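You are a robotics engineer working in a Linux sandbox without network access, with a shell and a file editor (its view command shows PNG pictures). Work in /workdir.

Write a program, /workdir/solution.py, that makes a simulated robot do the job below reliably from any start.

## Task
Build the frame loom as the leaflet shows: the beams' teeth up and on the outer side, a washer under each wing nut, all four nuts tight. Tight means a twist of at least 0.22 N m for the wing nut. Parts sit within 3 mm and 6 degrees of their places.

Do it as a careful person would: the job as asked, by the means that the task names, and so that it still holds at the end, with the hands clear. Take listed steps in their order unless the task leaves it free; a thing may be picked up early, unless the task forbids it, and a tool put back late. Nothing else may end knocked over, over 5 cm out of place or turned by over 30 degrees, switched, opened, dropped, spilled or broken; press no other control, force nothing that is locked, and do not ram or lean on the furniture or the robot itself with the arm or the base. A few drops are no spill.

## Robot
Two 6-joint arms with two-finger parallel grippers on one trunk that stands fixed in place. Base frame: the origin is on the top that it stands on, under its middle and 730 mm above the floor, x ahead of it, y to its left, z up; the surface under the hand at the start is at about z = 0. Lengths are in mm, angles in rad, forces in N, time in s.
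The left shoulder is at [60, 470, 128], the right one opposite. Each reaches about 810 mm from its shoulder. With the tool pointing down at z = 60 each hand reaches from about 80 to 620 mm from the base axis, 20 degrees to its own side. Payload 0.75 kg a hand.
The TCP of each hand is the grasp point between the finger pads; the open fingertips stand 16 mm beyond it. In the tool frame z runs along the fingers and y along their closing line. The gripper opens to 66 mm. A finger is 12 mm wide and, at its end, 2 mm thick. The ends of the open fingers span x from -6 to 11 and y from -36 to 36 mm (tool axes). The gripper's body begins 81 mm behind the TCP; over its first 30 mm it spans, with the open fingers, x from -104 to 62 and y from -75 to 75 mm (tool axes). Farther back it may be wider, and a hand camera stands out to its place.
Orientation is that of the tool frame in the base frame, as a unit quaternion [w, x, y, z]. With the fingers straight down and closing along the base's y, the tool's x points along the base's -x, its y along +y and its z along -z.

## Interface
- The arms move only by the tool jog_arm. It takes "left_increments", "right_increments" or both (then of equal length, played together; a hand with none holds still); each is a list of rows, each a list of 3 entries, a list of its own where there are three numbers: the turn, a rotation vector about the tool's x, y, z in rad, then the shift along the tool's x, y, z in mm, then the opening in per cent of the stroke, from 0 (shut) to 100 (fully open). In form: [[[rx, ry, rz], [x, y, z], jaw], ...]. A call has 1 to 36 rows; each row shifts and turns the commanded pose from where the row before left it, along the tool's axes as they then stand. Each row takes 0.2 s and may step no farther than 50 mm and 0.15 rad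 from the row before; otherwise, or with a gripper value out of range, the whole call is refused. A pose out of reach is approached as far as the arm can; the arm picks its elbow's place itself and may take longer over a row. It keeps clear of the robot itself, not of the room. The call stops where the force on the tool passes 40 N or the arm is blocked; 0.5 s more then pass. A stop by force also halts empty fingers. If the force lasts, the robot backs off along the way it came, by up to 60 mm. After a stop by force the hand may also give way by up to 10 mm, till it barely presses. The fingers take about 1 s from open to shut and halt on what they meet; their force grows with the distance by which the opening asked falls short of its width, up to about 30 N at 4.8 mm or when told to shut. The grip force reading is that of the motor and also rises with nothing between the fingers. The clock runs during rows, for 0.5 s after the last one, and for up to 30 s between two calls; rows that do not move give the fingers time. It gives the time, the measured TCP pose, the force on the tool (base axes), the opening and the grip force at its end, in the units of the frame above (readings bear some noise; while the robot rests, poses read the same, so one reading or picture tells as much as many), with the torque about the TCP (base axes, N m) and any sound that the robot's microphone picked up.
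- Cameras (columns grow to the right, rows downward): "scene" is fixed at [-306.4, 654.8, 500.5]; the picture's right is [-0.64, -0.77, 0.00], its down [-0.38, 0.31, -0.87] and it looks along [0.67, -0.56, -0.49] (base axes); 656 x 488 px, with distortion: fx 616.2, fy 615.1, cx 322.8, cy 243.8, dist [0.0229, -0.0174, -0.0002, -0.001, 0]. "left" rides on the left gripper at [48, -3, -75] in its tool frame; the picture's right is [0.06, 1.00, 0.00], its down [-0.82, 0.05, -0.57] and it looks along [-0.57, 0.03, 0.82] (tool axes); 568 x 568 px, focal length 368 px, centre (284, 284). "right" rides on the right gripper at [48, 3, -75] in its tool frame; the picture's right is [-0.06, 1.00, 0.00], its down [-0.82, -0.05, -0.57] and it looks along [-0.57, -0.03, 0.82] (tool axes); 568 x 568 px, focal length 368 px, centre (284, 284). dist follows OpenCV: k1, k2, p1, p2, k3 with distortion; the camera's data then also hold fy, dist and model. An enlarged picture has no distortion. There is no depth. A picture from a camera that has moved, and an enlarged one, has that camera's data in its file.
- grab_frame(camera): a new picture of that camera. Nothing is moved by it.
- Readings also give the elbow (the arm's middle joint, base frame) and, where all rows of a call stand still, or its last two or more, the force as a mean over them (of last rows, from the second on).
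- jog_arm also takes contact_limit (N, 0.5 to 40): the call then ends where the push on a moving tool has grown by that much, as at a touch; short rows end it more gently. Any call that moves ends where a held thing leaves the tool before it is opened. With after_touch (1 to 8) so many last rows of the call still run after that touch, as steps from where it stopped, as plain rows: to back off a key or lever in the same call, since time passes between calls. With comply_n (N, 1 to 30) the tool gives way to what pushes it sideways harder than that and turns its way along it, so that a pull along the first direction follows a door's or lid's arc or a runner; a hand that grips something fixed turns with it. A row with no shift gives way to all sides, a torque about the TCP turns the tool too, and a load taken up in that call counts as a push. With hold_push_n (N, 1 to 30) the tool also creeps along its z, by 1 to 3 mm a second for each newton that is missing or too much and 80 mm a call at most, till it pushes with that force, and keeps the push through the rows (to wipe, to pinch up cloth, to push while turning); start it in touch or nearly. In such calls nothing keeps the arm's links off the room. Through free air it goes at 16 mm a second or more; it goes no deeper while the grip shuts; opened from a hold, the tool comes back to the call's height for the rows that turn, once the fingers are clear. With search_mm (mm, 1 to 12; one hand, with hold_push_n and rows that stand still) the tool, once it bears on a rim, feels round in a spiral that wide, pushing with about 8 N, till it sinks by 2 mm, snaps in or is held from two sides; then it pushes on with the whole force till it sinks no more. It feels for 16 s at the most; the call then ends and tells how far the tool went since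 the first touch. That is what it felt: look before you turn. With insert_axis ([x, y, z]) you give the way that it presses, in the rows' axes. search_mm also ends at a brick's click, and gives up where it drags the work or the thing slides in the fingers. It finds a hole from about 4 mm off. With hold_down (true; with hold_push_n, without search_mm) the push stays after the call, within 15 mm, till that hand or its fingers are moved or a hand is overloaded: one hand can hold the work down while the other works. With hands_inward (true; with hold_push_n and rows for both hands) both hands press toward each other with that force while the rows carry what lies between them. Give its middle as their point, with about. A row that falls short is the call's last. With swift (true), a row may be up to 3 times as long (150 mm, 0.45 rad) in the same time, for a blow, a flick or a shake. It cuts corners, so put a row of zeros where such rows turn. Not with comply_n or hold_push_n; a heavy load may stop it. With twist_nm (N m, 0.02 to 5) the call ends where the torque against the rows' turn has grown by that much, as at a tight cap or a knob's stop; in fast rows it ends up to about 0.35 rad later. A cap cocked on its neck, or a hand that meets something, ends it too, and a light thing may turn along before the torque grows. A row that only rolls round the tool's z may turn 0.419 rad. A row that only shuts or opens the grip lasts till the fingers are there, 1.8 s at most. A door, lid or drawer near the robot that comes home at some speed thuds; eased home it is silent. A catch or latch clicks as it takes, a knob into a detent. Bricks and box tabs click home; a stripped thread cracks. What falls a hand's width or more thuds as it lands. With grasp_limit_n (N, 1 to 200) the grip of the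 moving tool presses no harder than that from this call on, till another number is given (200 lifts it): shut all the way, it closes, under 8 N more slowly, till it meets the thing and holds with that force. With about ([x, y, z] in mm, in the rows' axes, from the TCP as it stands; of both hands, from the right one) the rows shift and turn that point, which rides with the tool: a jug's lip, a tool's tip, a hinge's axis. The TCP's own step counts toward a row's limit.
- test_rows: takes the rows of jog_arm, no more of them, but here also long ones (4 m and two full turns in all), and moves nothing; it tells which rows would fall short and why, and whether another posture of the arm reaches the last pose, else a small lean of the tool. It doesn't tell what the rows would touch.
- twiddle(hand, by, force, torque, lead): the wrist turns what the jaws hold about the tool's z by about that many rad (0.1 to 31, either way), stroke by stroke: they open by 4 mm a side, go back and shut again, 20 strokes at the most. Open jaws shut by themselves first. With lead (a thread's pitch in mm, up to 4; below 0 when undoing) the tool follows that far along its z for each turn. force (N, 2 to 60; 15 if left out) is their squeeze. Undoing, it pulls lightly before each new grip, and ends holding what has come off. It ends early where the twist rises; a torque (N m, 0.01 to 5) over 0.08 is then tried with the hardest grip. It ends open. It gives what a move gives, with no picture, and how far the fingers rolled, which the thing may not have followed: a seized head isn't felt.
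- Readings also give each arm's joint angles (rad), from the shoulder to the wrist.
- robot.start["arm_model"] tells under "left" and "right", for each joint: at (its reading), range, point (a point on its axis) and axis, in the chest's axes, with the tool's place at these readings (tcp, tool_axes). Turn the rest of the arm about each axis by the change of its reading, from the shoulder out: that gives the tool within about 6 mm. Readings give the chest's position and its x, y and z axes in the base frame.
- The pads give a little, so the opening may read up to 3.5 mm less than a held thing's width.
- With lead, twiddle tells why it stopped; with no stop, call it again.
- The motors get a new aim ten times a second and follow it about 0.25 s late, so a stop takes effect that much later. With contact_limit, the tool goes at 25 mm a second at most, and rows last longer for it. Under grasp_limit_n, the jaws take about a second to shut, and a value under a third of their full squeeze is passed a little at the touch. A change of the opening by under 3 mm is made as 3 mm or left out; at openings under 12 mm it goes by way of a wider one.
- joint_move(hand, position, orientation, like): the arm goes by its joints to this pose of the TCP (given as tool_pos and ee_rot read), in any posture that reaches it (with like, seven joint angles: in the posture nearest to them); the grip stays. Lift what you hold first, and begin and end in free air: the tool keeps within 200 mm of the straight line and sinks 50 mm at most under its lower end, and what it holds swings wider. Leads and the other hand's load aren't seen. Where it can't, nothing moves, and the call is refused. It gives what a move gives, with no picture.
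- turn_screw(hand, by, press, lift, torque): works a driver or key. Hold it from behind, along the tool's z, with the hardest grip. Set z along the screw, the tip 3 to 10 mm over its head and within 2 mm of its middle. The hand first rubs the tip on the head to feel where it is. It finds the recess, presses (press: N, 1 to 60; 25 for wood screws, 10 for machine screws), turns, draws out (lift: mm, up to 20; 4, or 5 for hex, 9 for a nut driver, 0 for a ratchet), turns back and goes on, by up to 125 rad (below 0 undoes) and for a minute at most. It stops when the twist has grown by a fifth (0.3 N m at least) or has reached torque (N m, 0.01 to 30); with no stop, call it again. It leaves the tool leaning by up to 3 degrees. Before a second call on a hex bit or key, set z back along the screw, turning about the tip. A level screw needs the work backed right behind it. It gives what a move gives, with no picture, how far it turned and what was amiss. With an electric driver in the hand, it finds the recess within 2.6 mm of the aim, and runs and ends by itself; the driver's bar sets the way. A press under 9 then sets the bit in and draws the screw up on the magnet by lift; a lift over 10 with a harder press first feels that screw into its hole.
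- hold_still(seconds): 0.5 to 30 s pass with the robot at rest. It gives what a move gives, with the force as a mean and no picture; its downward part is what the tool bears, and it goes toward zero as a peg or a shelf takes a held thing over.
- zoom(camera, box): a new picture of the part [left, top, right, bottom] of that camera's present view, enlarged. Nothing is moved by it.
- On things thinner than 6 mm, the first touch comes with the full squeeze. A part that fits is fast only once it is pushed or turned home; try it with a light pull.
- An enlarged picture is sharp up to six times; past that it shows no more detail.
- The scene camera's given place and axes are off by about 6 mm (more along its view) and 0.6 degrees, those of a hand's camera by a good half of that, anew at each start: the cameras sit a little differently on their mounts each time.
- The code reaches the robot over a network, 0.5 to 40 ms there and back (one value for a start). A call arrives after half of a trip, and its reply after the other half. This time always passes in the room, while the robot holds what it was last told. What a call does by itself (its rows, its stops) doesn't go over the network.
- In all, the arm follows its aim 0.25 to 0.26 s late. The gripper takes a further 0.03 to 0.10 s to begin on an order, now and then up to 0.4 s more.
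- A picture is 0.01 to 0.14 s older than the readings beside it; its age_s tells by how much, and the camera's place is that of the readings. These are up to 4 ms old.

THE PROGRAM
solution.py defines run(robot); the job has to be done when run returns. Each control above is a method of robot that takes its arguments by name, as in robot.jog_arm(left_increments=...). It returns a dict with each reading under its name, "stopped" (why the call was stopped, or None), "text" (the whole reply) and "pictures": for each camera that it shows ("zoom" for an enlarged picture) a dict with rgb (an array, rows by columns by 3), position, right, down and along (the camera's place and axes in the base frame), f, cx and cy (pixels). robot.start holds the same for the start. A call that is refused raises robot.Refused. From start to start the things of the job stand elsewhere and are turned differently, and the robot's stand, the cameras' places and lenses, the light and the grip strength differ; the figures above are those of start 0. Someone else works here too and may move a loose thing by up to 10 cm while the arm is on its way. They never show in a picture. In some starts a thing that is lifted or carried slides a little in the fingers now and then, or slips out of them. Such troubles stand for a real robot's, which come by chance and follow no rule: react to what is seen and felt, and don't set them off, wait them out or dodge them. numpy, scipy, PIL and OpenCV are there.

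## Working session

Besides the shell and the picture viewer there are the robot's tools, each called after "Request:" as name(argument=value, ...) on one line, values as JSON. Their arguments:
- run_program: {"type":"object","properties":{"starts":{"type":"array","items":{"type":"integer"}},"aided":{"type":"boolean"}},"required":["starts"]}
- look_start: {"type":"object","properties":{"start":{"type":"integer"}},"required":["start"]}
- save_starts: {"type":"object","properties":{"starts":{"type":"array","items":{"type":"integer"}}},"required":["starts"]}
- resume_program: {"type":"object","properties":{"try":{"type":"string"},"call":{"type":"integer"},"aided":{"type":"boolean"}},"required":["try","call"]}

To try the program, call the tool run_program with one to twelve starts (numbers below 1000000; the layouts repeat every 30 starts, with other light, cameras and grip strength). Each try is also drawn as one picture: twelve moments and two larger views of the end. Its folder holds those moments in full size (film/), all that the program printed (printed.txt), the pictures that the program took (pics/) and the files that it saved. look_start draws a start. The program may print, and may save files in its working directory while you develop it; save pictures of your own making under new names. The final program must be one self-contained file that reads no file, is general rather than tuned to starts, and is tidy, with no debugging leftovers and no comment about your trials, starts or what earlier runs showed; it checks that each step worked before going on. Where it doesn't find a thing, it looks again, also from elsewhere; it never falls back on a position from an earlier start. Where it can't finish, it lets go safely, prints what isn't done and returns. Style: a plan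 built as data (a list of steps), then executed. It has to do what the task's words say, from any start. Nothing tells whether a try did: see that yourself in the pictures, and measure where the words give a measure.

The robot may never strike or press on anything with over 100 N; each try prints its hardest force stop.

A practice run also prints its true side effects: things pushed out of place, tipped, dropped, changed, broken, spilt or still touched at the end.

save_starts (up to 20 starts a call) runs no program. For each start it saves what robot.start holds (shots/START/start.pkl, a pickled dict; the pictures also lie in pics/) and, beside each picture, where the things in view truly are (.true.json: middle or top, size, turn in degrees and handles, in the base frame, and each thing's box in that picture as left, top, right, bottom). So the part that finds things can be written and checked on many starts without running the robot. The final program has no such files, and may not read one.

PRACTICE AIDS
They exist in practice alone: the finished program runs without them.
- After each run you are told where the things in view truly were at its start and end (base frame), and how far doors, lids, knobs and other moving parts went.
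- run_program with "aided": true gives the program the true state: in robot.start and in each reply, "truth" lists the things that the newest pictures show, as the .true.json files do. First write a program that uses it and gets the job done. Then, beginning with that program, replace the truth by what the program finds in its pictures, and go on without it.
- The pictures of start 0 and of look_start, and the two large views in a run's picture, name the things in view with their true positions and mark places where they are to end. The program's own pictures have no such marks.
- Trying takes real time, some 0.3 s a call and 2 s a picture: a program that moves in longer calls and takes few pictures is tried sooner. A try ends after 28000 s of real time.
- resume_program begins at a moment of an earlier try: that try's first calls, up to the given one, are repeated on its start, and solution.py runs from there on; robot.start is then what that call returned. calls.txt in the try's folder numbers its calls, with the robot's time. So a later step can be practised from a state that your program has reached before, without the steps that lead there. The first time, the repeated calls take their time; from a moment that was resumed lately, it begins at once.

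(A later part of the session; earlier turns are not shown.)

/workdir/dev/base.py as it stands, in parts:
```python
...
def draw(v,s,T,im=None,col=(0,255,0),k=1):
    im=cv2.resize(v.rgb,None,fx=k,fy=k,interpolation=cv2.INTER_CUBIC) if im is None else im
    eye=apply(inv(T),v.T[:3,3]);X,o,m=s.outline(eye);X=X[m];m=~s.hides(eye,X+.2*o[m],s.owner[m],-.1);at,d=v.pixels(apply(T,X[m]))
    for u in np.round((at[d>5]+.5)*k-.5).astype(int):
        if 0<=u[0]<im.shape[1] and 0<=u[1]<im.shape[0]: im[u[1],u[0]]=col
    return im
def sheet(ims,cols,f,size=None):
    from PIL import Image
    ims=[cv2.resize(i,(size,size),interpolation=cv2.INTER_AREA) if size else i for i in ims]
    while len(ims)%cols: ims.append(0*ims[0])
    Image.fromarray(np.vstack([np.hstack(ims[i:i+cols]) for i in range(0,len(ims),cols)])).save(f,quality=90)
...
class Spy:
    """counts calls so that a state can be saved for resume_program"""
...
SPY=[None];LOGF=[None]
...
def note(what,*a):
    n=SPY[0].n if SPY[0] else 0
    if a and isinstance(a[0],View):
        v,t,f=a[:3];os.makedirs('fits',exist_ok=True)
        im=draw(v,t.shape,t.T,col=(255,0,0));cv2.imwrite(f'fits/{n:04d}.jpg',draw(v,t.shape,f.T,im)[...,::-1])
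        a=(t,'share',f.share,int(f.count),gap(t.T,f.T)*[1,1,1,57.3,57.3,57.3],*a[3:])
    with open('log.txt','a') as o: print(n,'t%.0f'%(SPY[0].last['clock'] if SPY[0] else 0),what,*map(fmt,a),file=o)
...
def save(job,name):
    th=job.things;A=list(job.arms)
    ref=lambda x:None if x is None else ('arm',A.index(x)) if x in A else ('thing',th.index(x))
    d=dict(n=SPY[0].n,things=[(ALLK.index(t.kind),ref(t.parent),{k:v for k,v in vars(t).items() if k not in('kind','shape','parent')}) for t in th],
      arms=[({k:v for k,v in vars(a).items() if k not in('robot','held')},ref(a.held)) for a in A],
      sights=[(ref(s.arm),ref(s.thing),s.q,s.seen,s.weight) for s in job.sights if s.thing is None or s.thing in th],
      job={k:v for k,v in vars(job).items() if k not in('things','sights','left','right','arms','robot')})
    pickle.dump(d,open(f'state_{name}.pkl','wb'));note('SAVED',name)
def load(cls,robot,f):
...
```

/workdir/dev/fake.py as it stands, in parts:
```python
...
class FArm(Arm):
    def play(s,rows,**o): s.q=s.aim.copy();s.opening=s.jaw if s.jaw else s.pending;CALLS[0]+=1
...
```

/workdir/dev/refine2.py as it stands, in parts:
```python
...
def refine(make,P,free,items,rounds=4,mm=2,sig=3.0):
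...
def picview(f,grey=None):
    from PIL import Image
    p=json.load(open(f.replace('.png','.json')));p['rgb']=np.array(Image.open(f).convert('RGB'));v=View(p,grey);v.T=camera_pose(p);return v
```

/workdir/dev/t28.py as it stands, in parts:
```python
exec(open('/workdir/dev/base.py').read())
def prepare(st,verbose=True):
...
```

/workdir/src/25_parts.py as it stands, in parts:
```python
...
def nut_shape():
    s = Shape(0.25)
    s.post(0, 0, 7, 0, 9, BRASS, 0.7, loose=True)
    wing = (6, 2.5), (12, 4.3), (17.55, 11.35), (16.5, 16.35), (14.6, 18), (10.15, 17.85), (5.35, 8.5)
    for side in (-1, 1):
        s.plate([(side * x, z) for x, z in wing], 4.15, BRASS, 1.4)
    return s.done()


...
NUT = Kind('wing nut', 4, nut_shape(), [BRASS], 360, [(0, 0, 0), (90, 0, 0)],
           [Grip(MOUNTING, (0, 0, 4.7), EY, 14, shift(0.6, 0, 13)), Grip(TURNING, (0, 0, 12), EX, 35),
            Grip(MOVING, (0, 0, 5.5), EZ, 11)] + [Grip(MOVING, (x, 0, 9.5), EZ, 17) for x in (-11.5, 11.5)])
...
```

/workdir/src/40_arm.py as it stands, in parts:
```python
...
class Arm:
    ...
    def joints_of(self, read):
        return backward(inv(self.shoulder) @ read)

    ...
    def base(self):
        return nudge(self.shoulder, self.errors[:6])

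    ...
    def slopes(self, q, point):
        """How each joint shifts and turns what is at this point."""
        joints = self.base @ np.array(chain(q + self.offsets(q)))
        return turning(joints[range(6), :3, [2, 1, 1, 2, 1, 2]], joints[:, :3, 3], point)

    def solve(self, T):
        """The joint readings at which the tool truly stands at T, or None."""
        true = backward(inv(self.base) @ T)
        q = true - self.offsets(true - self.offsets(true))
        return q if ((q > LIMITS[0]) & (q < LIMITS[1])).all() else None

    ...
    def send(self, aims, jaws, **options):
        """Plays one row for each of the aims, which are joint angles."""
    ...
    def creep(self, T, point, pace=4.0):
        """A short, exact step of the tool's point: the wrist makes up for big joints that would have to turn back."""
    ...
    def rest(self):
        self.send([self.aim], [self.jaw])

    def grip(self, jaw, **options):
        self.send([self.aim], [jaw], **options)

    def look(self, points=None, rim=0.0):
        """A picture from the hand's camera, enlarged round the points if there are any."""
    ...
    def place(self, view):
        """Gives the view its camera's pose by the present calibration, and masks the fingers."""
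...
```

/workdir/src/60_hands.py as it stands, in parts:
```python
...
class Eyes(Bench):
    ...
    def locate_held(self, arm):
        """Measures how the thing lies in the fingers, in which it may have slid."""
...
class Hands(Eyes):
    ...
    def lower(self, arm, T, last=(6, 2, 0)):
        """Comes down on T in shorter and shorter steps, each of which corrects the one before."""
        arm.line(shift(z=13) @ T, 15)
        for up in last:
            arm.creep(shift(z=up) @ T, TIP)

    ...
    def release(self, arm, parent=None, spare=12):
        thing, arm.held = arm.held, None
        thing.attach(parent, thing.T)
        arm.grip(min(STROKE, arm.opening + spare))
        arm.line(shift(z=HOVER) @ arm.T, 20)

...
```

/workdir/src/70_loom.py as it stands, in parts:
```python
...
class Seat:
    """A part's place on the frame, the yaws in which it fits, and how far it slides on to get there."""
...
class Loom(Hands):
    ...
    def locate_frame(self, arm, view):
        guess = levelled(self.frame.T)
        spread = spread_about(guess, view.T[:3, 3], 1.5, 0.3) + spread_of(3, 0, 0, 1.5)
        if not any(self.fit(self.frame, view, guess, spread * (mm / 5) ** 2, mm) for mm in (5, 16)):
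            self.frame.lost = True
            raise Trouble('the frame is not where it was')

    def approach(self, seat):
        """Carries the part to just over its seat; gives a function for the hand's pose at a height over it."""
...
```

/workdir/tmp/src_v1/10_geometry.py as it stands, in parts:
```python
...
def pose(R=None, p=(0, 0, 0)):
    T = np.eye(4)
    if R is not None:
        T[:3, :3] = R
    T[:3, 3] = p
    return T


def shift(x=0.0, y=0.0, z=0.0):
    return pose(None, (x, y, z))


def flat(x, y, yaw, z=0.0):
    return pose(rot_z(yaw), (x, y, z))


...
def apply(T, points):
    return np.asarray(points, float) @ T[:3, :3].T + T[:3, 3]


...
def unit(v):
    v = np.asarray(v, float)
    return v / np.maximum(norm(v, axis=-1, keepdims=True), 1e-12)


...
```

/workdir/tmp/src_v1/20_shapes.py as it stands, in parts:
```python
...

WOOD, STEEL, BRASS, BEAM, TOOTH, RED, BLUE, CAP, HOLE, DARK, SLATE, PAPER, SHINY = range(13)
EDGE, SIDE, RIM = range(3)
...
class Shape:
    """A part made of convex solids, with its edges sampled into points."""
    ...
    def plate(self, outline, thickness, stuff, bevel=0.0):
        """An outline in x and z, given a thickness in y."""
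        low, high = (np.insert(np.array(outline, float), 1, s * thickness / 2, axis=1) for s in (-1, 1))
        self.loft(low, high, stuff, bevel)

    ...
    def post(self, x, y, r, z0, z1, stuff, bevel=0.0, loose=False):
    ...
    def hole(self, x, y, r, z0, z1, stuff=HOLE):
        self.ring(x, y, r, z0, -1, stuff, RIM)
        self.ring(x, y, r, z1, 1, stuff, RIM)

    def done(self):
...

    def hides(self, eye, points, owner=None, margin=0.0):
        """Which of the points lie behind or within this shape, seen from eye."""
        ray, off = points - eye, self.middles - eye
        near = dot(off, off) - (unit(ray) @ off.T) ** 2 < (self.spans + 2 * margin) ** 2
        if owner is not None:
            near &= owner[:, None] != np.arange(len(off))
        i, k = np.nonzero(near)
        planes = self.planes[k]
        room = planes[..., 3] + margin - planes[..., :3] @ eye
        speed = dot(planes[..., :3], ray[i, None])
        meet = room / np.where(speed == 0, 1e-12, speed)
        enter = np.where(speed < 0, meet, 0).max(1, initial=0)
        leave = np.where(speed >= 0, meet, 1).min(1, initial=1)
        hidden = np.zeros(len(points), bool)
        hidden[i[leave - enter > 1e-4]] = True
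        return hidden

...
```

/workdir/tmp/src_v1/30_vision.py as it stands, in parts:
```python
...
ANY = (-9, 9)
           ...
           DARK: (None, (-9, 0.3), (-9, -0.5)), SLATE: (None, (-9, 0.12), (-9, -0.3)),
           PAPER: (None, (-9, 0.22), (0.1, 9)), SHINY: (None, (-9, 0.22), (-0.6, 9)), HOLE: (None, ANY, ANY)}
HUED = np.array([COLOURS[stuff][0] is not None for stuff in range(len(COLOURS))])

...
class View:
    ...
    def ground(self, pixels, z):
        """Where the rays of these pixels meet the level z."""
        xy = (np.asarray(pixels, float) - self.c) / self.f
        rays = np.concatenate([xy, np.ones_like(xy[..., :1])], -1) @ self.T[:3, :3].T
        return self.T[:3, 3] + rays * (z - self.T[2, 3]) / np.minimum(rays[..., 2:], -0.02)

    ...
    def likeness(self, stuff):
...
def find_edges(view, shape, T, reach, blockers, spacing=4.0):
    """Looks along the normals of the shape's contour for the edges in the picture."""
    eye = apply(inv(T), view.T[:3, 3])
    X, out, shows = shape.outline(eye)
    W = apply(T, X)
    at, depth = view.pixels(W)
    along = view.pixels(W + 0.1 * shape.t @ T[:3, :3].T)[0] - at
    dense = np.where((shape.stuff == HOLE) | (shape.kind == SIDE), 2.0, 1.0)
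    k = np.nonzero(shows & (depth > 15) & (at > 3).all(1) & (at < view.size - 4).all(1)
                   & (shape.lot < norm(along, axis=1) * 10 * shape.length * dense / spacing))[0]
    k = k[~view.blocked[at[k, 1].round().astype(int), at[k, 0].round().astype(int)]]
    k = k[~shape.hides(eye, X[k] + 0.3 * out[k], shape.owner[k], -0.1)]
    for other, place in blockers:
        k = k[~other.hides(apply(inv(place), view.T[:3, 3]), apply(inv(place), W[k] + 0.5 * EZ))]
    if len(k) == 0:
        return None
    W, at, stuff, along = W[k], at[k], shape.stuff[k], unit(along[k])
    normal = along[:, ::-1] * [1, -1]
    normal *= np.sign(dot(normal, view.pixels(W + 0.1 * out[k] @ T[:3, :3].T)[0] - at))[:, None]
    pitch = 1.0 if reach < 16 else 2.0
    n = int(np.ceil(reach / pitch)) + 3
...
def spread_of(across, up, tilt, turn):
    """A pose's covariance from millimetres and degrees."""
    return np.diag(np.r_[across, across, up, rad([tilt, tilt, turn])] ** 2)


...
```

View /workdir/tmp/a.jpg

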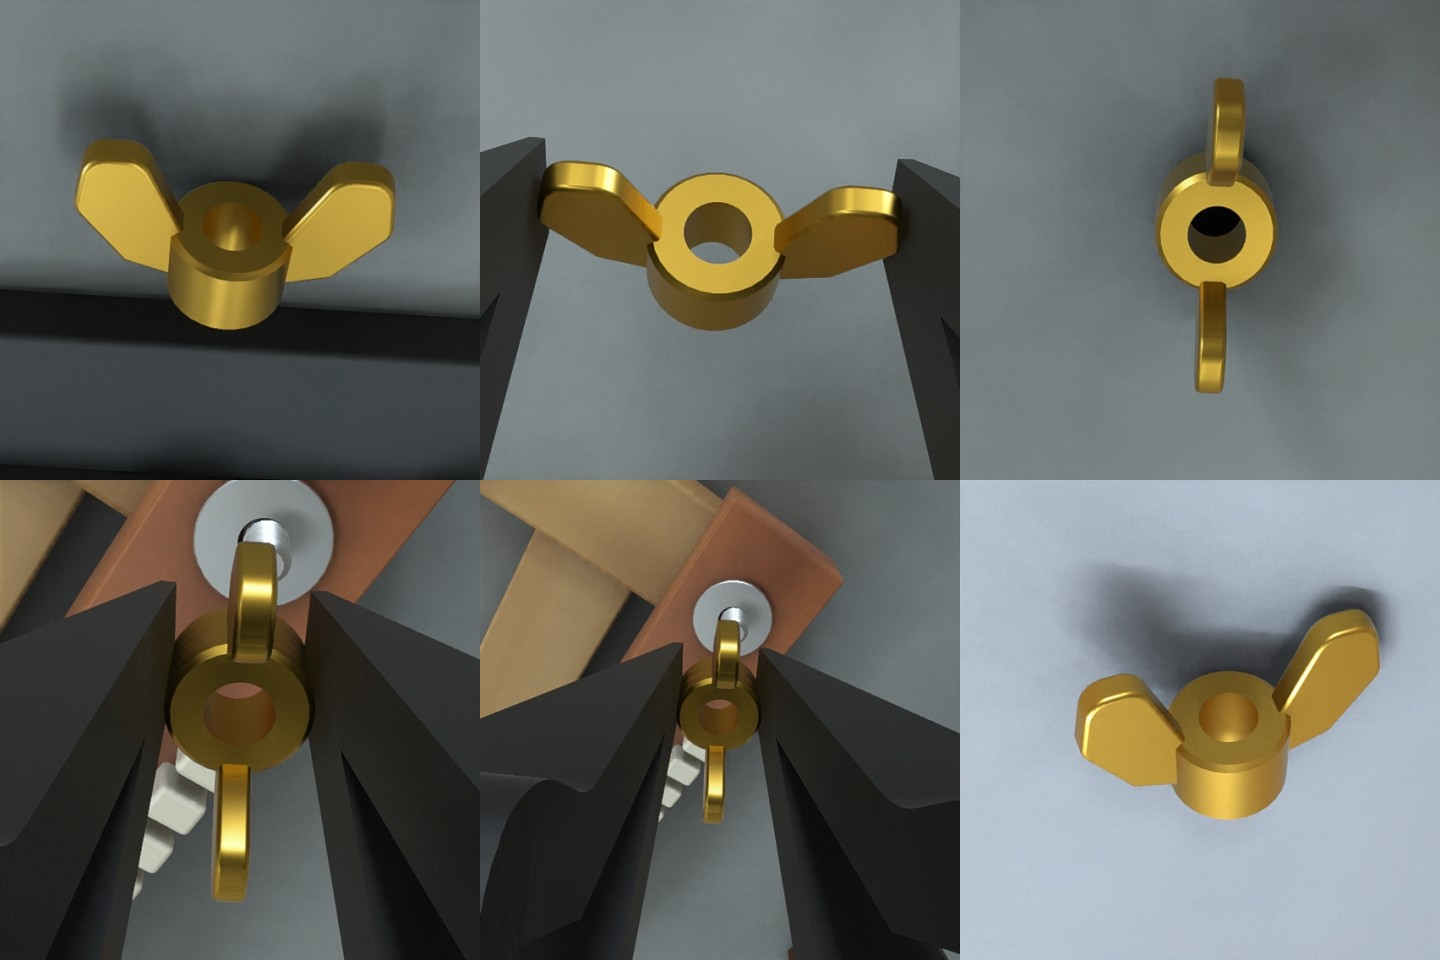

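```bash
cd /workdir && cat > dev/t33.py <<'E'
exec(open('/workdir/dev/refine2.py').read())
class R: n=0
def make(P):
    s=Shape(0.25)
    s.post(0,0,P['r'],0,P['h'],BRASS,P['hb'],loose=True)
    wing=[(P['x%d'%i],P['z%d'%i]) for i in range(7)]
    for side in(-1,1): s.plate([(side*x,z) for x,z in wing],P['t'],BRASS,P['wb'])
    return s.done()
wing=(6,2.5),(12,4.3),(17.55,11.35),(16.5,16.35),(14.6,18),(10.15,17.85),(5.35,8.5)
P=dict(r=7,h=9,hb=.5,t=3.1,wb=.7)
for i,(x,z) in enumerate(wing): P['x%d'%i]=x;P['z%d'%i]=z
items=[];sh=make(P)
for run,state,side,n,rest,op in(('014_start1','nut','left',264,1,65),('014_start1','nut','left',276,1,33),('014_start1','nut','left',284,0,44),('014_start1','nut','left',295,0,13),('014_start24','washer1','right',261,1,65)):
    job=load(Loom,R,f'/workdir/runs/{run}/state_{state}.pkl');A=getattr(job,side)
    v=picview(f'/workdir/runs/{run}/pics/{n}_zoom.png',A.grey);v.q=A.joints_of(v.T@inv(A.given_mount));v.opening=op;A.place(v)
    m=(v.likeness(BRASS)>.5);px=np.argwhere(m).mean(0)[::-1]
    if n==276: G=[v.tool@pose(rot(rad([-96,92.6,-47.9])),(-8.2,-.1,21.4))]
    elif n==295: G=[v.tool@pose(rot(rad([3.3,179.7,.8])),(-.9,-.1,17.1))]
    else:
        p=v.ground(px,8);G=[flat(p[0],p[1],y)@NUT.rests[rest] for y in rad(np.arange(0,360,15))]
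    fs=[Fit(sh,T,spread_of(4,1,8,10),[v],4) for T in G];f=max(fs,key=lambda f:f.share*f.count)
    f=Fit(sh,f.T,spread_of(4,1,8,10),[v],3);print(n,f.share,f.count,fmt(f.T))
    items.append(dict(T=f.T,spread=spread_of(1,.3,4,4),views=[v]))
P=refine(make,P,[k for k in P if k not in('r','h')],items,6,mm=1,sig=.5)
print([round(o['f'].share,2) for o in items]);sh=make(P)
sheet([draw(o['views'][0],sh,o['T'],col=(255,0,255)) for o in items],3,'tmp/a.jpg')
E
python3 dev/t33.py
```

```text
264 0.8237547892720306 215 (382.8 -82.5 5.7|-1.0 128.4 124.4)
276 0.7798165137614679 170 (271.6 -2.5 25.7|18.8 -4.9 -31.8)
284 0.6375 153 (271.7 -0.5 -1.1|4.4 -0.6 150.5)
295 0.795 159 (301.5 343.4 71.4|-0.7 0.1 14.0)
261 0.6347517730496454 179 (243.6 -48.7 6.8|65.7 -67.9 -47.6)
rms,share [0.98 0.73] hb=0.70 t=2.79 wb=-0.11 x0=6.55 z0=2.71 x1=11.91 z1=4.32 x2=17.42 z2=11.39 x3=16.43 z3=16.33 x4=14.58 z4=17.74 x5=10.26 z5=17.64 x6=5.69 z6=8.94
rms,share [0.69 0.75] hb=0.70 t=2.71 wb=-0.24 x0=6.52 z0=2.67 x1=11.97 z1=4.33 x2=17.40 z2=11.37 x3=16.37 z3=16.42 x4=14.54 z4=17.85 x5=10.25 z5=17.73 x6=5.70 z6=9.00
rms,share [0.64 0.76] hb=0.69 t=2.68 wb=-0.25 x0=6.53 z0=2.64 x1=11.98 z1=4.31 x2=17.41 z2=11.31 x3=16.36 z3=16.47 x4=14.57 z4=17.91 x5=10.24 z5=17.76 x6=5.68 z6=8.99
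rms,share [0.62 0.76] hb=0.68 t=2.66 wb=-0.27 x0=6.51 z0=2.63 x1=11.99 z1=4.32 x2=17.43 z2=11.33 x3=16.36 z3=16.50 x4=14.58 z4=17.94 x5=10.23 z5=17.76 x6=5.66 z6=8.98
rms,share [0.63 0.75] hb=0.67 t=2.66 wb=-0.29 x0=6.51 z0=2.65 x1=11.98 z1=4.33 x2=17.42 z2=11.33 x3=16.36 z3=16.50 x4=14.54 z4=17.95 x5=10.24 z5=17.77 x6=5.67 z6=8.98
rms,share [0.62 0.75] hb=0.66 t=2.66 wb=-0.30 x0=6.48 z0=2.64 x1=11.99 z1=4.33 x2=17.43 z2=11.34 x3=16.36 z3=16.51 x4=14.56 z4=17.93 x5=10.24 z5=17.79 x6=5.67 z6=8.95
[np.float64(0.83), np.float64(0.76), np.float64(0.69), np.float64(0.74), np.float64(0.74)]
```

View /workdir/tmp/a.jpg

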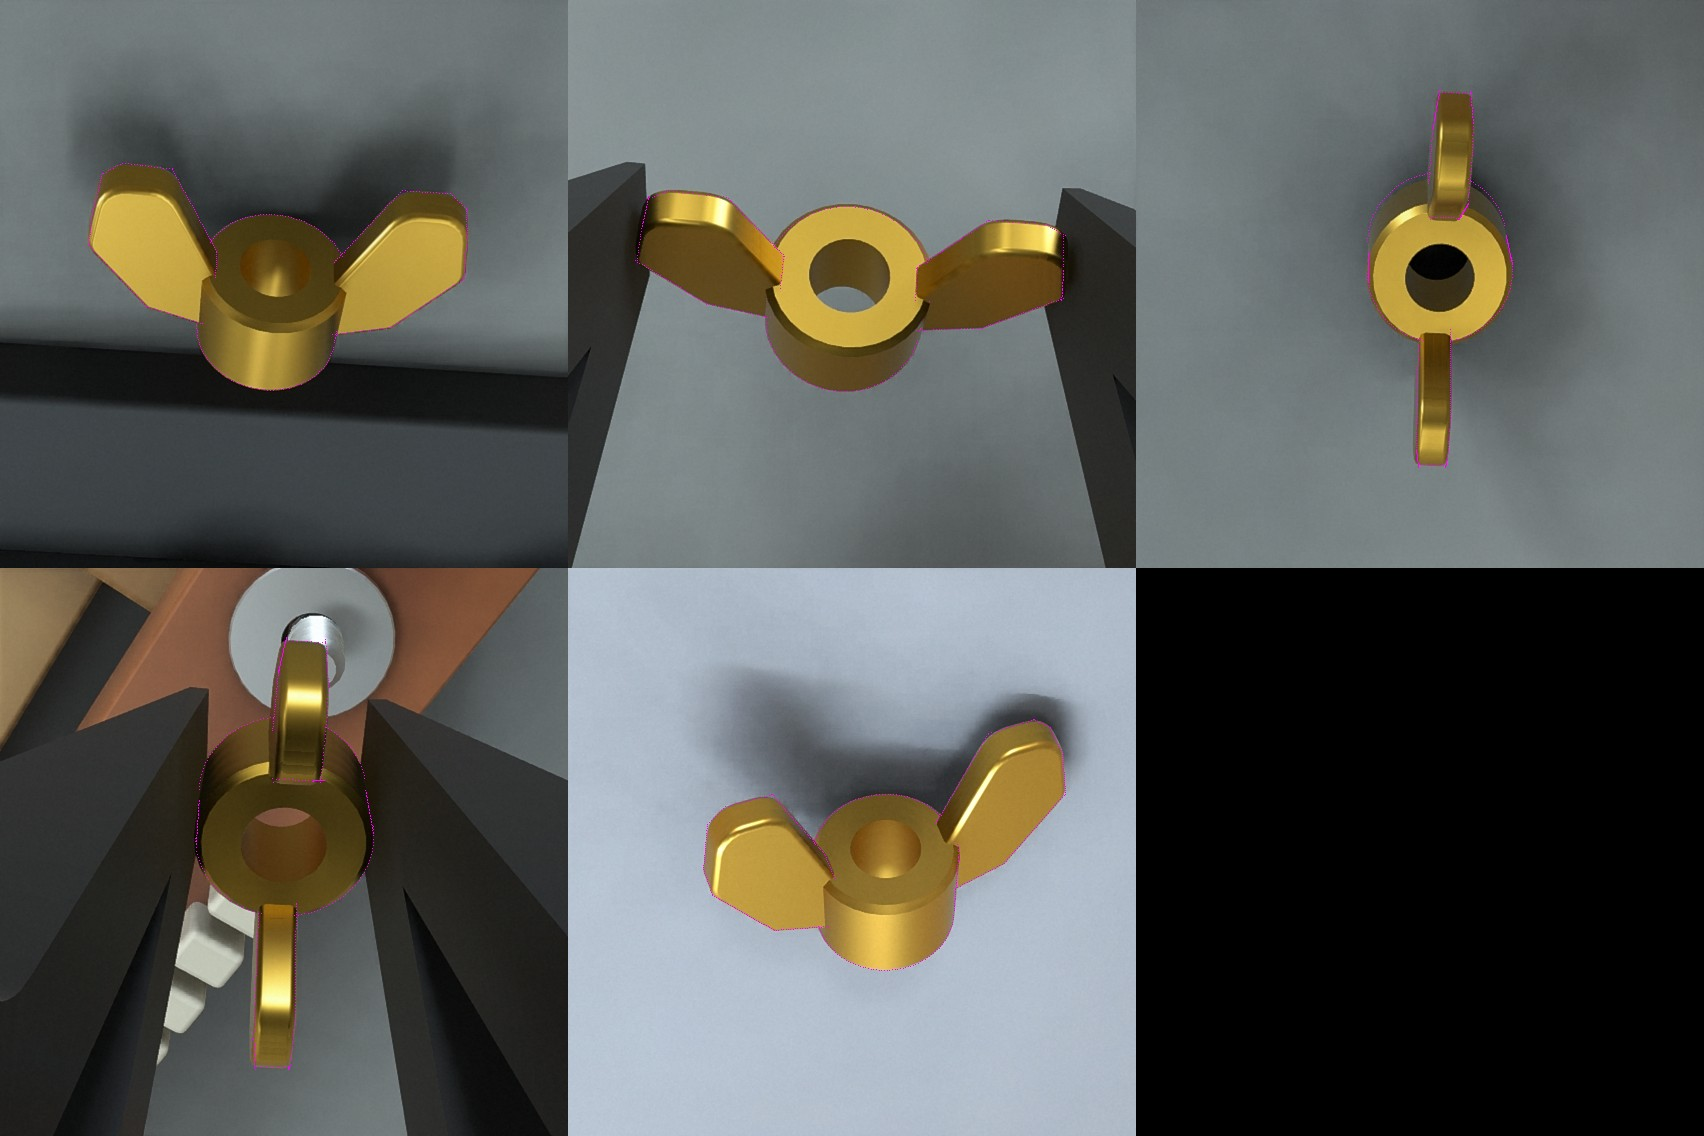

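```bash
cd /workdir && python3 - <<'E'
p='src/20_shapes.py';s=open(p).read()
s=s.replace("WOOD, STEEL, BRASS, BEAM, TOOTH, RED, BLUE, CAP, HOLE, DARK, SLATE, PAPER, SHINY = range(13)","WOOD, STEEL, BRASS, BEAM, TOOTH, RED, BLUE, CAP, HOLE, DARK, SLATE, PAPER, SHINY, BORE = range(14)")
s=s.replace('''    def hides(self, eye, points, owner=None, margin=0.0):
        """Which of the points lie behind or within this shape, seen from eye."""
        ray, off = points - eye, self.middles - eye
        near = dot(off, off) - (unit(ray) @ off.T) ** 2 < (self.spans + 2 * margin) ** 2
        if owner is not None:
            near &= owner[:, None] != np.arange(len(off))
        i, k = np.nonzero(near)
''','''    def hides(self, eye, points, solids=True, margin=0.0):
        """Which of the points lie behind or within the solids chosen for each, seen from eye."""
        ray, off = points - eye, self.middles - eye
        i, k = np.nonzero(solids & (dot(off, off) - (unit(ray) @ off.T) ** 2 < (self.spans + 2 * margin) ** 2))
''')
open(p,'w').write(s)
p='src/25_parts.py';s=open(p).read()
s=s.replace('''    s.post(0, 0, 7, 0, 9, BRASS, 0.7, loose=True)
    wing = (6, 2.5), (12, 4.3), (17.55, 11.35), (16.5, 16.35), (14.6, 18), (10.15, 17.85), (5.35, 8.5)
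    for side in (-1, 1):
        s.plate([(side * x, z) for x, z in wing], 4.15, BRASS, 1.4)
''','''    s.post(0, 0, 7, 0, 9, BRASS, 0.7, loose=True)
    s.hole(0, 0, 3.35, 0, 9, BORE)
    wing = (6.4, 2.6), (12, 4.3), (17.5, 11.3), (16.45, 16.5), (14.6, 18), (10.2, 17.85), (5.6, 8.9)
    for side in (-1, 1):
        s.plate([(side * x, z) for x, z in wing], 3.0, BRASS, 0.3)
''')
open(p,'w').write(s)
p='src/30_vision.py';s=open(p).read()
s=s.replace("SHINY: (None, (-9, 0.22), (-0.6, 9)), HOLE: (None, ANY, ANY)}","SHINY: (None, (-9, 0.22), (-0.6, 9)),\n           HOLE: (None, ANY, ANY), BORE: (None, ANY, ANY)}")
s=s.replace('''    k = k[~shape.hides(eye, X[k] + 0.3 * out[k], shape.owner[k], -0.1)]
''','''    beside, others = X[k] + 0.3 * out[k], shape.owner[k, None] != np.arange(len(shape.stuffs))
    alike = others & (shape.stuff[k, None] == shape.stuffs)
    k = k[~shape.hides(eye, beside, others, -0.1) & ~shape.hides(eye, 2 * beside - eye, alike, -0.1)]
''')
s=s.replace("np.where((shape.stuff == HOLE) | (shape.kind == SIDE), 2.0, 1.0)","np.where(shape.kind == EDGE, 1.0, 2.0)")
open(p,'w').write(s)
p='dev/base.py';s=open(p).read()
s=s.replace("s.hides(eye,X+.2*o[m],s.owner[m],-.1)","s.hides(eye,X+.2*o[m],s.owner[m][:,None]!=np.arange(len(s.stuffs)),-.1)")
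open(p,'w').write(s)
p='dev/t33.py';s=open(p).read()
s=s.replace("items=[];sh=make(P)","items=[];sh=NUT.shape").split("P=refine(")[0]
open(p,'w').write(s)
E
python3 dev/t33.py; python3 dev/t28.py 1 8 9 10 11 14 15 19 21 24 2>&1 | cut -c1-420
```

```text
264 0.9129032258064517 283 (382.7 -83.2 4.9|1.9 127.3 125.5)
276 0.862453531598513 232 (271.6 -2.5 26.7|17.9 -4.6 -31.9)
284 0.7547169811320755 240 (272.3 -0.8 -1.4|1.9 0.1 150.5)
295 0.8930041152263375 217 (301.6 343.2 71.2|-1.4 -0.0 14.0)
261 0.832258064516129 258 (244.5 -48.6 5.8|63.6 -68.8 -48.0)
Traceback (most recent call last):
  File "/workdir/dev/t28.py", line 15, in <module>
    b,A,V,truth=prepare(st,False);t=time.time();TRACE.clear();b.find_leaflet(V);print('%.2f'%TRACE[0][1],TRACE[0][2][:2,3],end=' ');b.gather(V);print(st,'%.1fs'%(time.time()-t),end=' ')
                                                                                             ~~~~~^^^
IndexError: list index out of range
```

```bash
cd /workdir && sed -i "s/print('%.2f'%TRACE\[0\]\[1\],TRACE\[0\]\[2\]\[:2,3\],end=' ');//" dev/t28.py && python3 dev/t28.py 1 8 9 10 11 14 15 19 21 24 2>&1 | cut -c1-420
```

```text
1 3.3s fra -6 1 0 /0; sti -6 1 0 /0; bar -5 2 0 /0; boa -5 1 0 /0; lea -25 1 2 /90; bea -5 0 0 /0; bea -5 1 -1 /0; blo -5 0 0 /0; blo -6 1 0 /-180; nut -6 0 0 /-2; nut -5 -1 0 /-7; nut -5 0 0 /-1; nut -5 0 0 /1; was -5 0 0 /-180; was -6 -1 0 /-180; was -6 -1 0 /-180; was -6 -1 0 /-180; MISSING []
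8 3.3s fra -2 4 0 /0; sti -3 1 0 /0; bar -4 4 0 /1; boa -1 4 0 /1; lea -22 5 2 /90; bea -4 2 -1 /0; bea -5 3 0 /0; blo -2 2 0 /1; blo -1 1 0 /179; nut -1 2 0 /2; nut 0 5 0 /-2; nut 0 3 0 /-5; nut -1 3 0 /3; was -1 2 0 /-179; was 0 3 0 /-179; was -1 2 0 /-179; was -1 3 0 /-179; MISSING []
9 2.7s fra 6 3 0 /0; sti 5 2 0 /0; bar 5 3 0 /180; boa 6 2 0 /0; lea -14 4 2 /90; bea 5 2 0 /0; bea 5 2 0 /0; blo 5 1 0 /0; blo 6 2 0 /-179; nut 6 2 2 /1; nut 5 3 1 /3; nut 7 2 0 /-1; nut 7 4 0 /0; was 7 2 0 /-180; was 7 1 0 /-180; was 7 1 0 /-180; was 6 1 0 /-180; MISSING []
10 2.5s fra 3 0 0 /0; sti 4 0 0 /180; bar 4 1 0 /180; boa 1 -1 0 /-1; lea 609 22 135 /0; bea 4 0 0 /0; bea 4 0 0 /-1; blo 3 0 0 /-180; blo 3 0 0 /180; nut 3 -1 0 /1; nut 3 0 0 /-1; nut 2 -2 0 /2; nut 3 0 0 /-1; was 3 -2 0 /179; was 3 -1 0 /179; was 3 -1 0 /179; was 3 -1 0 /179; MISSING []
11 3.0s fra -4 -6 0 /-1; bar 1 -6 0 /0; sti -5 -3 0 /-1; boa -9 -6 0 /-1; lea -24 -8 2 /89; bea 0 -6 -1 /-1; bea -2 -5 -1 /-1; blo -8 -4 0 /0; blo -9 -9 0 /179; nut -7 -7 0 /0; nut -8 -9 0 /9; nut -8 -4 0 /14; nut -10 -7 0 /1; was -7 -7 0 /179; was -7 -6 0 /179; was -7 -8 0 /179; was -7 -7 0 /179; MISSING []
14 2.2s fra -4 -7 0 /0; sti -3 -4 0 /180; bar -1 -5 0 /180; boa -8 -5 0 /-1; lea -24 -10 2 /90; bea -2 -7 0 /-1; bea 0 -4 -1 /-1; blo -6 -4 0 /-1; blo -4 -5 0 /180; nut -7 -9 0 /-3; nut -5 -5 0 /-1; nut -7 -6 -1 /-1; nut -7 -14 0 /28; was -6 -8 0 /179; was -6 -7 0 /179; was -6 -8 0 /179; was -6 -6 0 /179; MISSING []
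15 2.0s fra 0 -1 0 /1; bar -2 -1 0 /-180; sti -1 -2 0 /0; boa -1 -1 0 /0; lea -21 0 2 /90; bea -1 -1 -1 /0; bea -1 -1 -1 /0; blo 0 -2 0 /0; blo -1 -2 0 /-179; nut 2 -1 0 /2; nut 0 -2 0 /3; nut 0 -1 0 /-7; nut 2 -3 -2 /12; was 0 -1 0 /180; was 1 -2 0 /180; was 0 -1 0 /180; was 0 -1 0 /180; MISSING []
19 2.7s fra 0 3 0 /0; sti -1 3 0 /0; bar 0 3 0 /0; boa 0 4 0 /1; lea -20 5 2 /90; bea 0 3 0 /0; bea 0 3 -1 /0; blo 0 2 0 /0; blo 1 1 0 /179; nut 0 1 -2 /-1; nut 1 2 0 /-3; nut 1 4 0 /-1; nut 0 4 0 /-1; was 1 2 0 /-179; was 0 2 0 /-179; was 0 2 0 /-179; was 1 2 0 /-179; MISSING []
21 3.3s fra 4 -1 0 /0; sti 3 0 0 /-180; bar 5 -1 0 /180; boa 1 0 0 /0; lea -17 -2 2 /90; bea 5 -1 -1 /0; bea 4 -1 -1 /0; blo 3 -1 0 /-180; blo 3 -3 0 /179; nut 3 -1 0 /-2; nut 4 -2 0 /0; nut 3 -2 0 /-2; nut 1 -1 0 /-4; was 3 -2 0 /-180; was 3 -2 0 /-180; was 3 -3 0 /-180; was 3 -3 0 /-180; MISSING []
24 2.1s fra -12 0 0 /0; sti -13 1 0 /179; bar -9 0 0 /180; boa -16 -1 0 /0; lea -32 -2 2 /89; bea -10 -1 0 /-1; bea -10 -2 0 /-1; blo -15 0 0 /-1; blo -16 -1 0 /179; nut -13 -2 0 /0; nut -15 0 0 /-2; nut -15 -2 0 /-6; nut -13 -1 0 /0; was -13 -2 0 /180; was -14 -2 0 /180; was -15 -2 0 /180; was -15 -2 0 /180; MISSING []
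```

```bash
cd /workdir && python3 - <<'E'
import pickle
s=pickle.load(open('shots/1/start.pkl','rb'));print(s['arm_model']['left']['range'])
E
cat > dev/x018.py <<'E'
exec(open('/workdir/dev/base.py').read())
def run(robot):
    robot=SPY[0]=Spy(robot);job=load(Loom,robot,'/workdir/runs/014_start1/state_nut.pkl');L=job.left;F=job.frame
    for t in job.things:
        if t.parent is F: t.local=shift(z=2+(t.kind is WASHER))@t.local
    seat=Seat(NUT,*BOLTS[0],BEAM_TOP+1.6,range(0,360,30),7.4)
    nut=L.held
    def state(tag):
        r=robot.last;N=inv(F.T)@nut.T
        note(tag,'nut',N[:3,3]-[*BOLTS[0],BEAM_TOP+1.6],'q5',deg(L.q[5]),'lag',deg(L.aim-L.q),'F',np.array(r['left_force']),'M',np.array(r['left_torque']),'open',L.opening,r['left_grasp_force'])
    def roll(a,**o):
        n=int(abs(a)/.4)+1;L.aim=L.aim+np.eye(6)[5]*a
        L.play([[[0,0,a/n],[0,0,0],100*L.jaw/STROKE]]*n,**o)
    goal=job.approach(seat);state('hover')
    job.lower(L,goal(seat.depth),(7.5,4.5,2.3));state('above')
    for up in (1,0,-1,-2,-3,-4):
        L.creep(goal(seat.depth+up),TIP,1.2) if up>-2 else L.send([L.aim+np.linalg.solve(L.slopes(L.q,apply(L.T,TIP)),-1.5*np.eye(6)[2])],[L.jaw])
        state('press')
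    job.locate_held(L);state('seen');save(job,'pressed')
    for i in range(4): roll(np.pi/4);state('roll')
    job.locate_held(L);state('seen');save(job,'rolled')
    job.release(L,F,30);L.rest();job.fit(nut,L.look(apply(nut.T,nut.shape.tips),6),nut.T,spread_of(1,1,5,20),4);state('free')
E
cp dev/x018.py solution.py
```

```text
[[-3.05433, 3.05433], [-1.81514, 1.22173], [0.0, 0.0], [0.03491, 3.10669], [-3.05433, 3.05433], [-1.8326, 2.19911], [-3.05433, 3.05433]]
```

Request:
resume_program(try="014_start1", call=263)

```text
start 1: the program ran to its end; ended at 360 s after 25 calls; force stops 0; side effects: none; picture: runs/018_start1/film.png
truly, at the start (base frame, mm): loom frame middle [372.0, 112.0, 23.0], turned -94.0 degrees; warp beam middle [399.0, 312.0, 12.0], turned -87.0 degrees; warp beam middle [502.0, 377.0, 12.0], turned 83.0 degrees; washer middle [344.0, -128.0, 17.0], turned 90.0 degrees; washer middle [388.0, -128.0, 17.0], turned 90.0 degrees; washer middle [432.0, -128.0, 17.0], turned 90.0 degrees; washer middle [476.0, -128.0, 17.0], turned 90.0 degrees; heddle block middle [202.0, -67.0, 20.0], turned 84.0 degrees; heddle block middle [199.0, 16.0, 20.0], turned -13.0 degrees; heddle bar middle [358.0, 476.0, 12.0], turned 66.0 degrees; lease stick middle [122.0, 204.0, 5.0], turned 164.0 degrees; wing nut middle [296.0, -125.0, 7.0], turned -48.0 degrees; wing nut middle [389.0, -75.0, 7.0], turned 178.0 degrees; wing nut middle [254.0, -219.0, 7.0], turned 10.0 degrees; parts board middle [410.0, -160.0, 8.0], turned -90.0 degrees; leaflet middle [635.0, 98.0, 133.0], turned -91.0 degrees
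truly, at the end (base frame, mm): loom frame middle [351.0, 195.0, 23.0], turned -106.0 degrees; warp beam middle [387.0, 321.0, 32.0], turned 74.0 degrees; warp beam middle [314.0, 71.0, 32.0], turned -106.0 degrees; washer middle [306.0, 344.0, 37.0], turned 172.0 degrees; washer middle [388.0, -128.0, 17.0], turned 90.0 degrees; washer middle [432.0, -128.0, 17.0], turned 90.0 degrees; washer middle [476.0, -128.0, 17.0], turned 90.0 degrees; heddle block middle [199.0, 16.0, 20.0], turned -13.0 degrees; heddle bar middle [358.0, 476.0, 12.0], turned 66.0 degrees; lease stick middle [122.0, 204.0, 5.0], turned 164.0 degrees; wing nut middle [305.0, 344.0, 52.0], turned -165.0 degrees; wing nut middle [254.0, -219.0, 7.0], turned 10.0 degrees; wing nut middle [189.0, -174.0, 7.0], turned -7.0 degrees; kit box left lid wing middle [259.0, -546.0, 2.0], turned to 0.0 degrees (shut 90.0, open 0.0); kit box lid flap middle [370.0, -458.0, 2.0], turned to 0.0 degrees (shut 90.0, open 0.0); kit box lid middle [370.0, -549.0, 2.0], turned to 0.0 degrees (shut 90.0, open 0.0)
truly, parts that move: kit box left lid wing turns from 90 (shut) to 0 (open) degrees: 0 at the start, 0 to 0 on the way, 0 at the end; kit box lid flap turns from 90 (shut) to 0 (open) degrees: 0 at the start, 0 to 0 on the way, 0 at the end; kit box lid turns from 90 (shut) to 0 (open) degrees: 0 at the start, 0 to 0 on the way, 0 at the end
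```

```bash
cd /workdir && grep -v "travel" runs/018_start1/log.txt | cut -c1-220; ls runs/018_start1/fits; python3 - <<'E'
exec(open('/workdir/dev/base.py').read())
fs=sorted(glob.glob('runs/018_start1/fits/*.jpg'))[-3:]
sheet([cv2.imread(f)[...,::-1] for f in fs],3,'tmp/a.jpg',480)
E
```

```text
266 t343 fit wing nut share 0.91 225 [0.04 -0.02 -0.02 0.25 0.25 -2.38]
266 t343 in hand (-0.9 -0.1 17.1|-0.5 179.9 0.3)
267 t343 fit frame share 1.00 171 [-0.15 -0.07 -1.96 0.14 -0.06 0.02]
268 t344 hover nut [0.32 -0.05 29.14] q5 -41.50 lag [-0.21 0.30 -0.13 0.43 0.04 -0.81] F [-0.10 1.10 1.10] M [0.02 0.01 -0.05] open 12.70 32.40
270 t346   creep [-1.19 0.72 -6.78 0.14 0.27 -0.33] -> [0.02 0.10 0.39 0.07 0.02 0.04] lag [-0.01 0.54 0.10 0.56 0.20 -0.06] [0.00 1.00 1.00 0.00 -1.00 1.00]
271 t346   creep [0.02 0.10 -2.61 0.07 0.02 0.04] -> [0.00 0.15 0.45 -0.13 -0.23 0.05] lag [0.04 0.29 0.27 0.61 0.01 -0.53] [0.00 1.00 1.00 1.00 -1.00 -1.00]
272 t347   creep [0.00 0.15 -1.75 -0.13 -0.23 0.05] -> [-0.79 -0.72 0.80 -0.18 0.11 -0.30] lag [0.01 0.14 0.25 0.36 0.20 -0.15] [1.00 1.00 1.00 1.00 -1.00 -1.00]
272 t347 above nut [-0.93 0.49 8.92] q5 -42.18 lag [0.01 0.14 0.25 0.36 0.20 -0.15] F [0.00 -0.60 1.00] M [-0.01 0.04 0.02] open 12.70 32.80
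273 t348   creep [-0.79 -0.72 -0.50 -0.18 0.11 -0.30] -> [0.67 0.17 0.20 0.19 0.03 0.17] lag [0.03 0.28 0.05 0.32 0.37 0.14] [1.00 1.00 1.00 -1.00 -1.00 1.00]
273 t348 press nut [0.37 -0.63 8.19] q5 -41.48 lag [0.03 0.28 0.05 0.32 0.37 0.14] F [-0.10 -0.70 -0.70] M [0.00 -0.03 0.02] open 12.70 32.40
274 t349   creep [0.67 0.17 -0.80 0.19 0.03 0.17] -> [0.12 -0.31 -0.60 -0.06 0.12 0.06] lag [0.10 0.35 0.10 0.31 0.17 -0.25] [1.00 1.00 1.00 1.00 -1.00 -1.00]
274 t349 press nut [-0.25 -0.24 8.01] q5 -41.84 lag [0.10 0.35 0.10 0.31 0.17 -0.25] F [-0.10 0.30 -0.30] M [-0.02 0.02 -0.01] open 12.70 33.00
275 t350   creep [0.12 -0.31 -1.60 -0.06 0.12 0.06] -> [0.08 0.38 -0.39 0.19 0.03 0.06] lag [0.05 0.45 0.08 0.34 0.20 0.03] [1.00 1.00 1.00 -1.00 -1.00 1.00]
275 t350 press nut [0.41 -0.00 6.79] q5 -41.57 lag [0.05 0.45 0.08 0.34 0.20 0.03] F [-0.30 0.00 0.50] M [0.03 0.01 0.00] open 12.70 32.80
276 t350 press nut [0.28 -0.39 5.50] q5 -41.60 lag [0.07 0.45 0.14 0.31 -0.00 0.06] F [-2.30 2.00 5.90] M [-0.02 0.04 -0.02] open 12.70 33.20
277 t351 press nut [0.28 -0.39 5.40] q5 -41.60 lag [0.07 0.62 0.27 0.31 -0.31 0.06] F [-3.40 1.10 11.60] M [0.04 0.09 0.00] open 12.70 33.10
278 t352 press nut [0.28 -0.39 5.30] q5 -41.60 lag [0.07 0.80 0.40 0.31 -0.62 0.07] F [-3.80 2.20 14.60] M [0.08 0.12 0.03] open 12.70 33.30
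279 t352 fit wing nut share 0.88 217 [0.16 0.10 0.05 -0.09 -0.25 0.06]
279 t352 in hand (-1.1 -0.1 17.0|-0.4 179.6 0.5)
279 t352 seen nut [0.14 -0.26 5.35] q5 -41.60 lag [0.07 0.80 0.40 0.31 -0.62 0.07] F [-3.80 2.20 14.60] M [0.08 0.12 0.03] open 12.70 33.30
279 t352 SAVED pressed
280 t353 roll nut [0.55 -0.12 5.24] q5 2.85 lag [-0.08 0.81 0.36 0.40 -0.55 0.61] F [-3.30 2.10 13.60] M [0.07 0.11 0.04] open 12.70 33.10
281 t354 roll nut [0.96 -0.36 5.04] q5 47.53 lag [-0.06 0.77 0.36 0.28 -0.46 0.94] F [-2.40 2.40 12.60] M [0.03 0.07 0.06] open 12.70 33.10
282 t355 roll nut [1.21 -0.77 5.04] q5 92.82 lag [0.03 0.77 0.37 0.18 -0.36 0.65] F [-3.20 0.90 11.50] M [0.05 0.07 0.02] open 12.70 32.60
283 t356 roll nut [0.95 -1.11 4.83] q5 137.49 lag [0.02 0.73 0.36 0.25 -0.25 0.98] F [-2.40 1.80 11.40] M [0.09 0.07 0.11] open 12.70 32.60
284 t356 fit wing nut share 0.83 204 [0.24 0.36 -0.77 -0.01 -0.80 0.78]
284 t356 in hand (-0.7 -0.4 17.8|-0.9 -179.6 -0.2)
284 t356 seen nut [0.53 -0.97 4.06] q5 137.49 lag [0.02 0.73 0.36 0.25 -0.25 0.98] F [-2.40 1.80 11.40] M [0.09 0.07 0.11] open 12.70 32.60
284 t356 SAVED rolled
288 t360 fit wing nut share 0.81 252 [0.74 0.19 1.51 0.23 -0.72 -0.14]
288 t360 free nut [0.15 -0.32 5.58] q5 137.94 lag [-0.25 -0.60 -0.64 0.44 0.13 -0.49] F [0.40 1.90 -1.70] M [-0.04 0.00 -0.05] open 42.90 0.10
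0266.jpg
0267.jpg
0279.jpg
0284.jpg
0288.jpg
```

View /workdir/tmp/a.jpg

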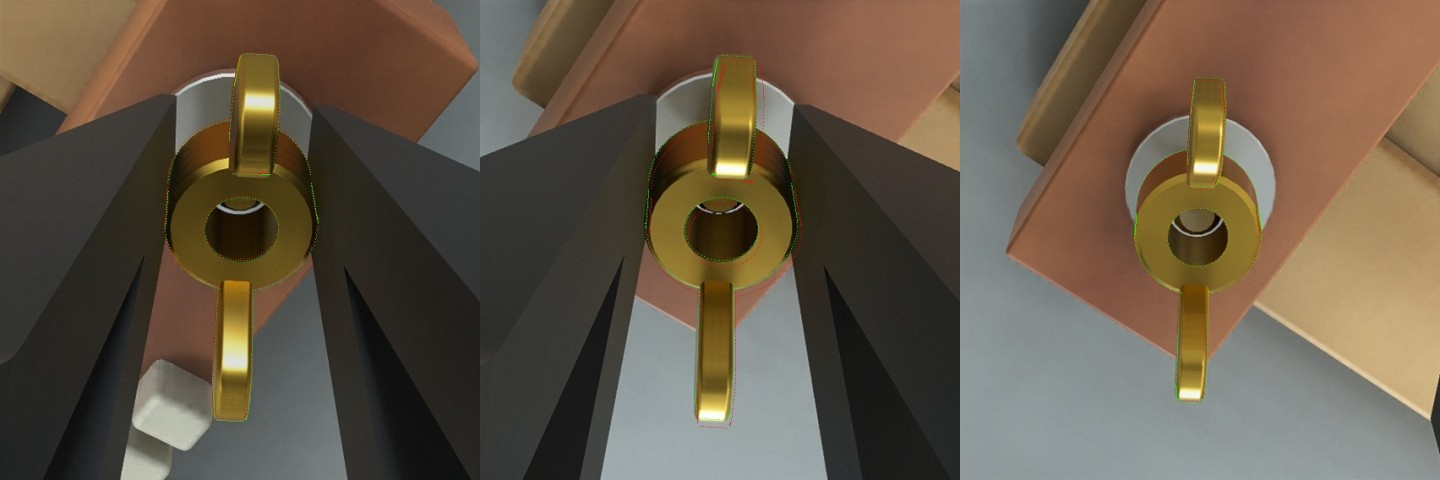

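```bash
cd /workdir && cat > dev/x019.py <<'E'
exec(open('/workdir/dev/base.py').read())
def run(robot):
    robot=SPY[0]=Spy(robot);job=load(Loom,robot,'/workdir/runs/018_start1/state_rolled.pkl');L=job.left;F=job.frame
    nut=L.held
    def state(tag):
        r=robot.last;N=inv(F.T)@L.T@shift(z=16)
        note(tag,'tip',N[:3,3]-[*BOLTS[0],0],'q5',deg(L.q[5]),'lag',deg(L.aim-L.q)[5],'F',np.array(r['left_force']),'M',np.array(r['left_torque']),'open',L.opening,r['stopped'],r.get('sound'))
    def roll(a,pace=.4,**o):
        n=int(abs(a)/pace)+1;L.aim=L.aim+np.eye(6)[5]*a
        L.play([[[0,0,a/n],[0,0,0],100*L.jaw/STROKE]]*n,**o)
    L.grip(42);L.creep(shift(z=43.3-apply(inv(F.T),apply(L.T,TIP))[2])@L.T,TIP);state('up')
    for i in range(14):
        roll(-np.pi);L.grip(0);state('gripped')
        try: roll(np.pi,.15,twist_nm=.15)
        except Stopped as e:
            state('stop');print(robot.last['text']);break
        state('stroke');L.grip(42)
    save(job,'seated')
    for i in range(30):
        roll(rad(3));state('tight')
        if L.q[5]>2.9: break
    print(robot.last['text'])
    job.locate_frame(L,L.look())
E
cp dev/x019.py solution.py
```

```text
(no output)
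```

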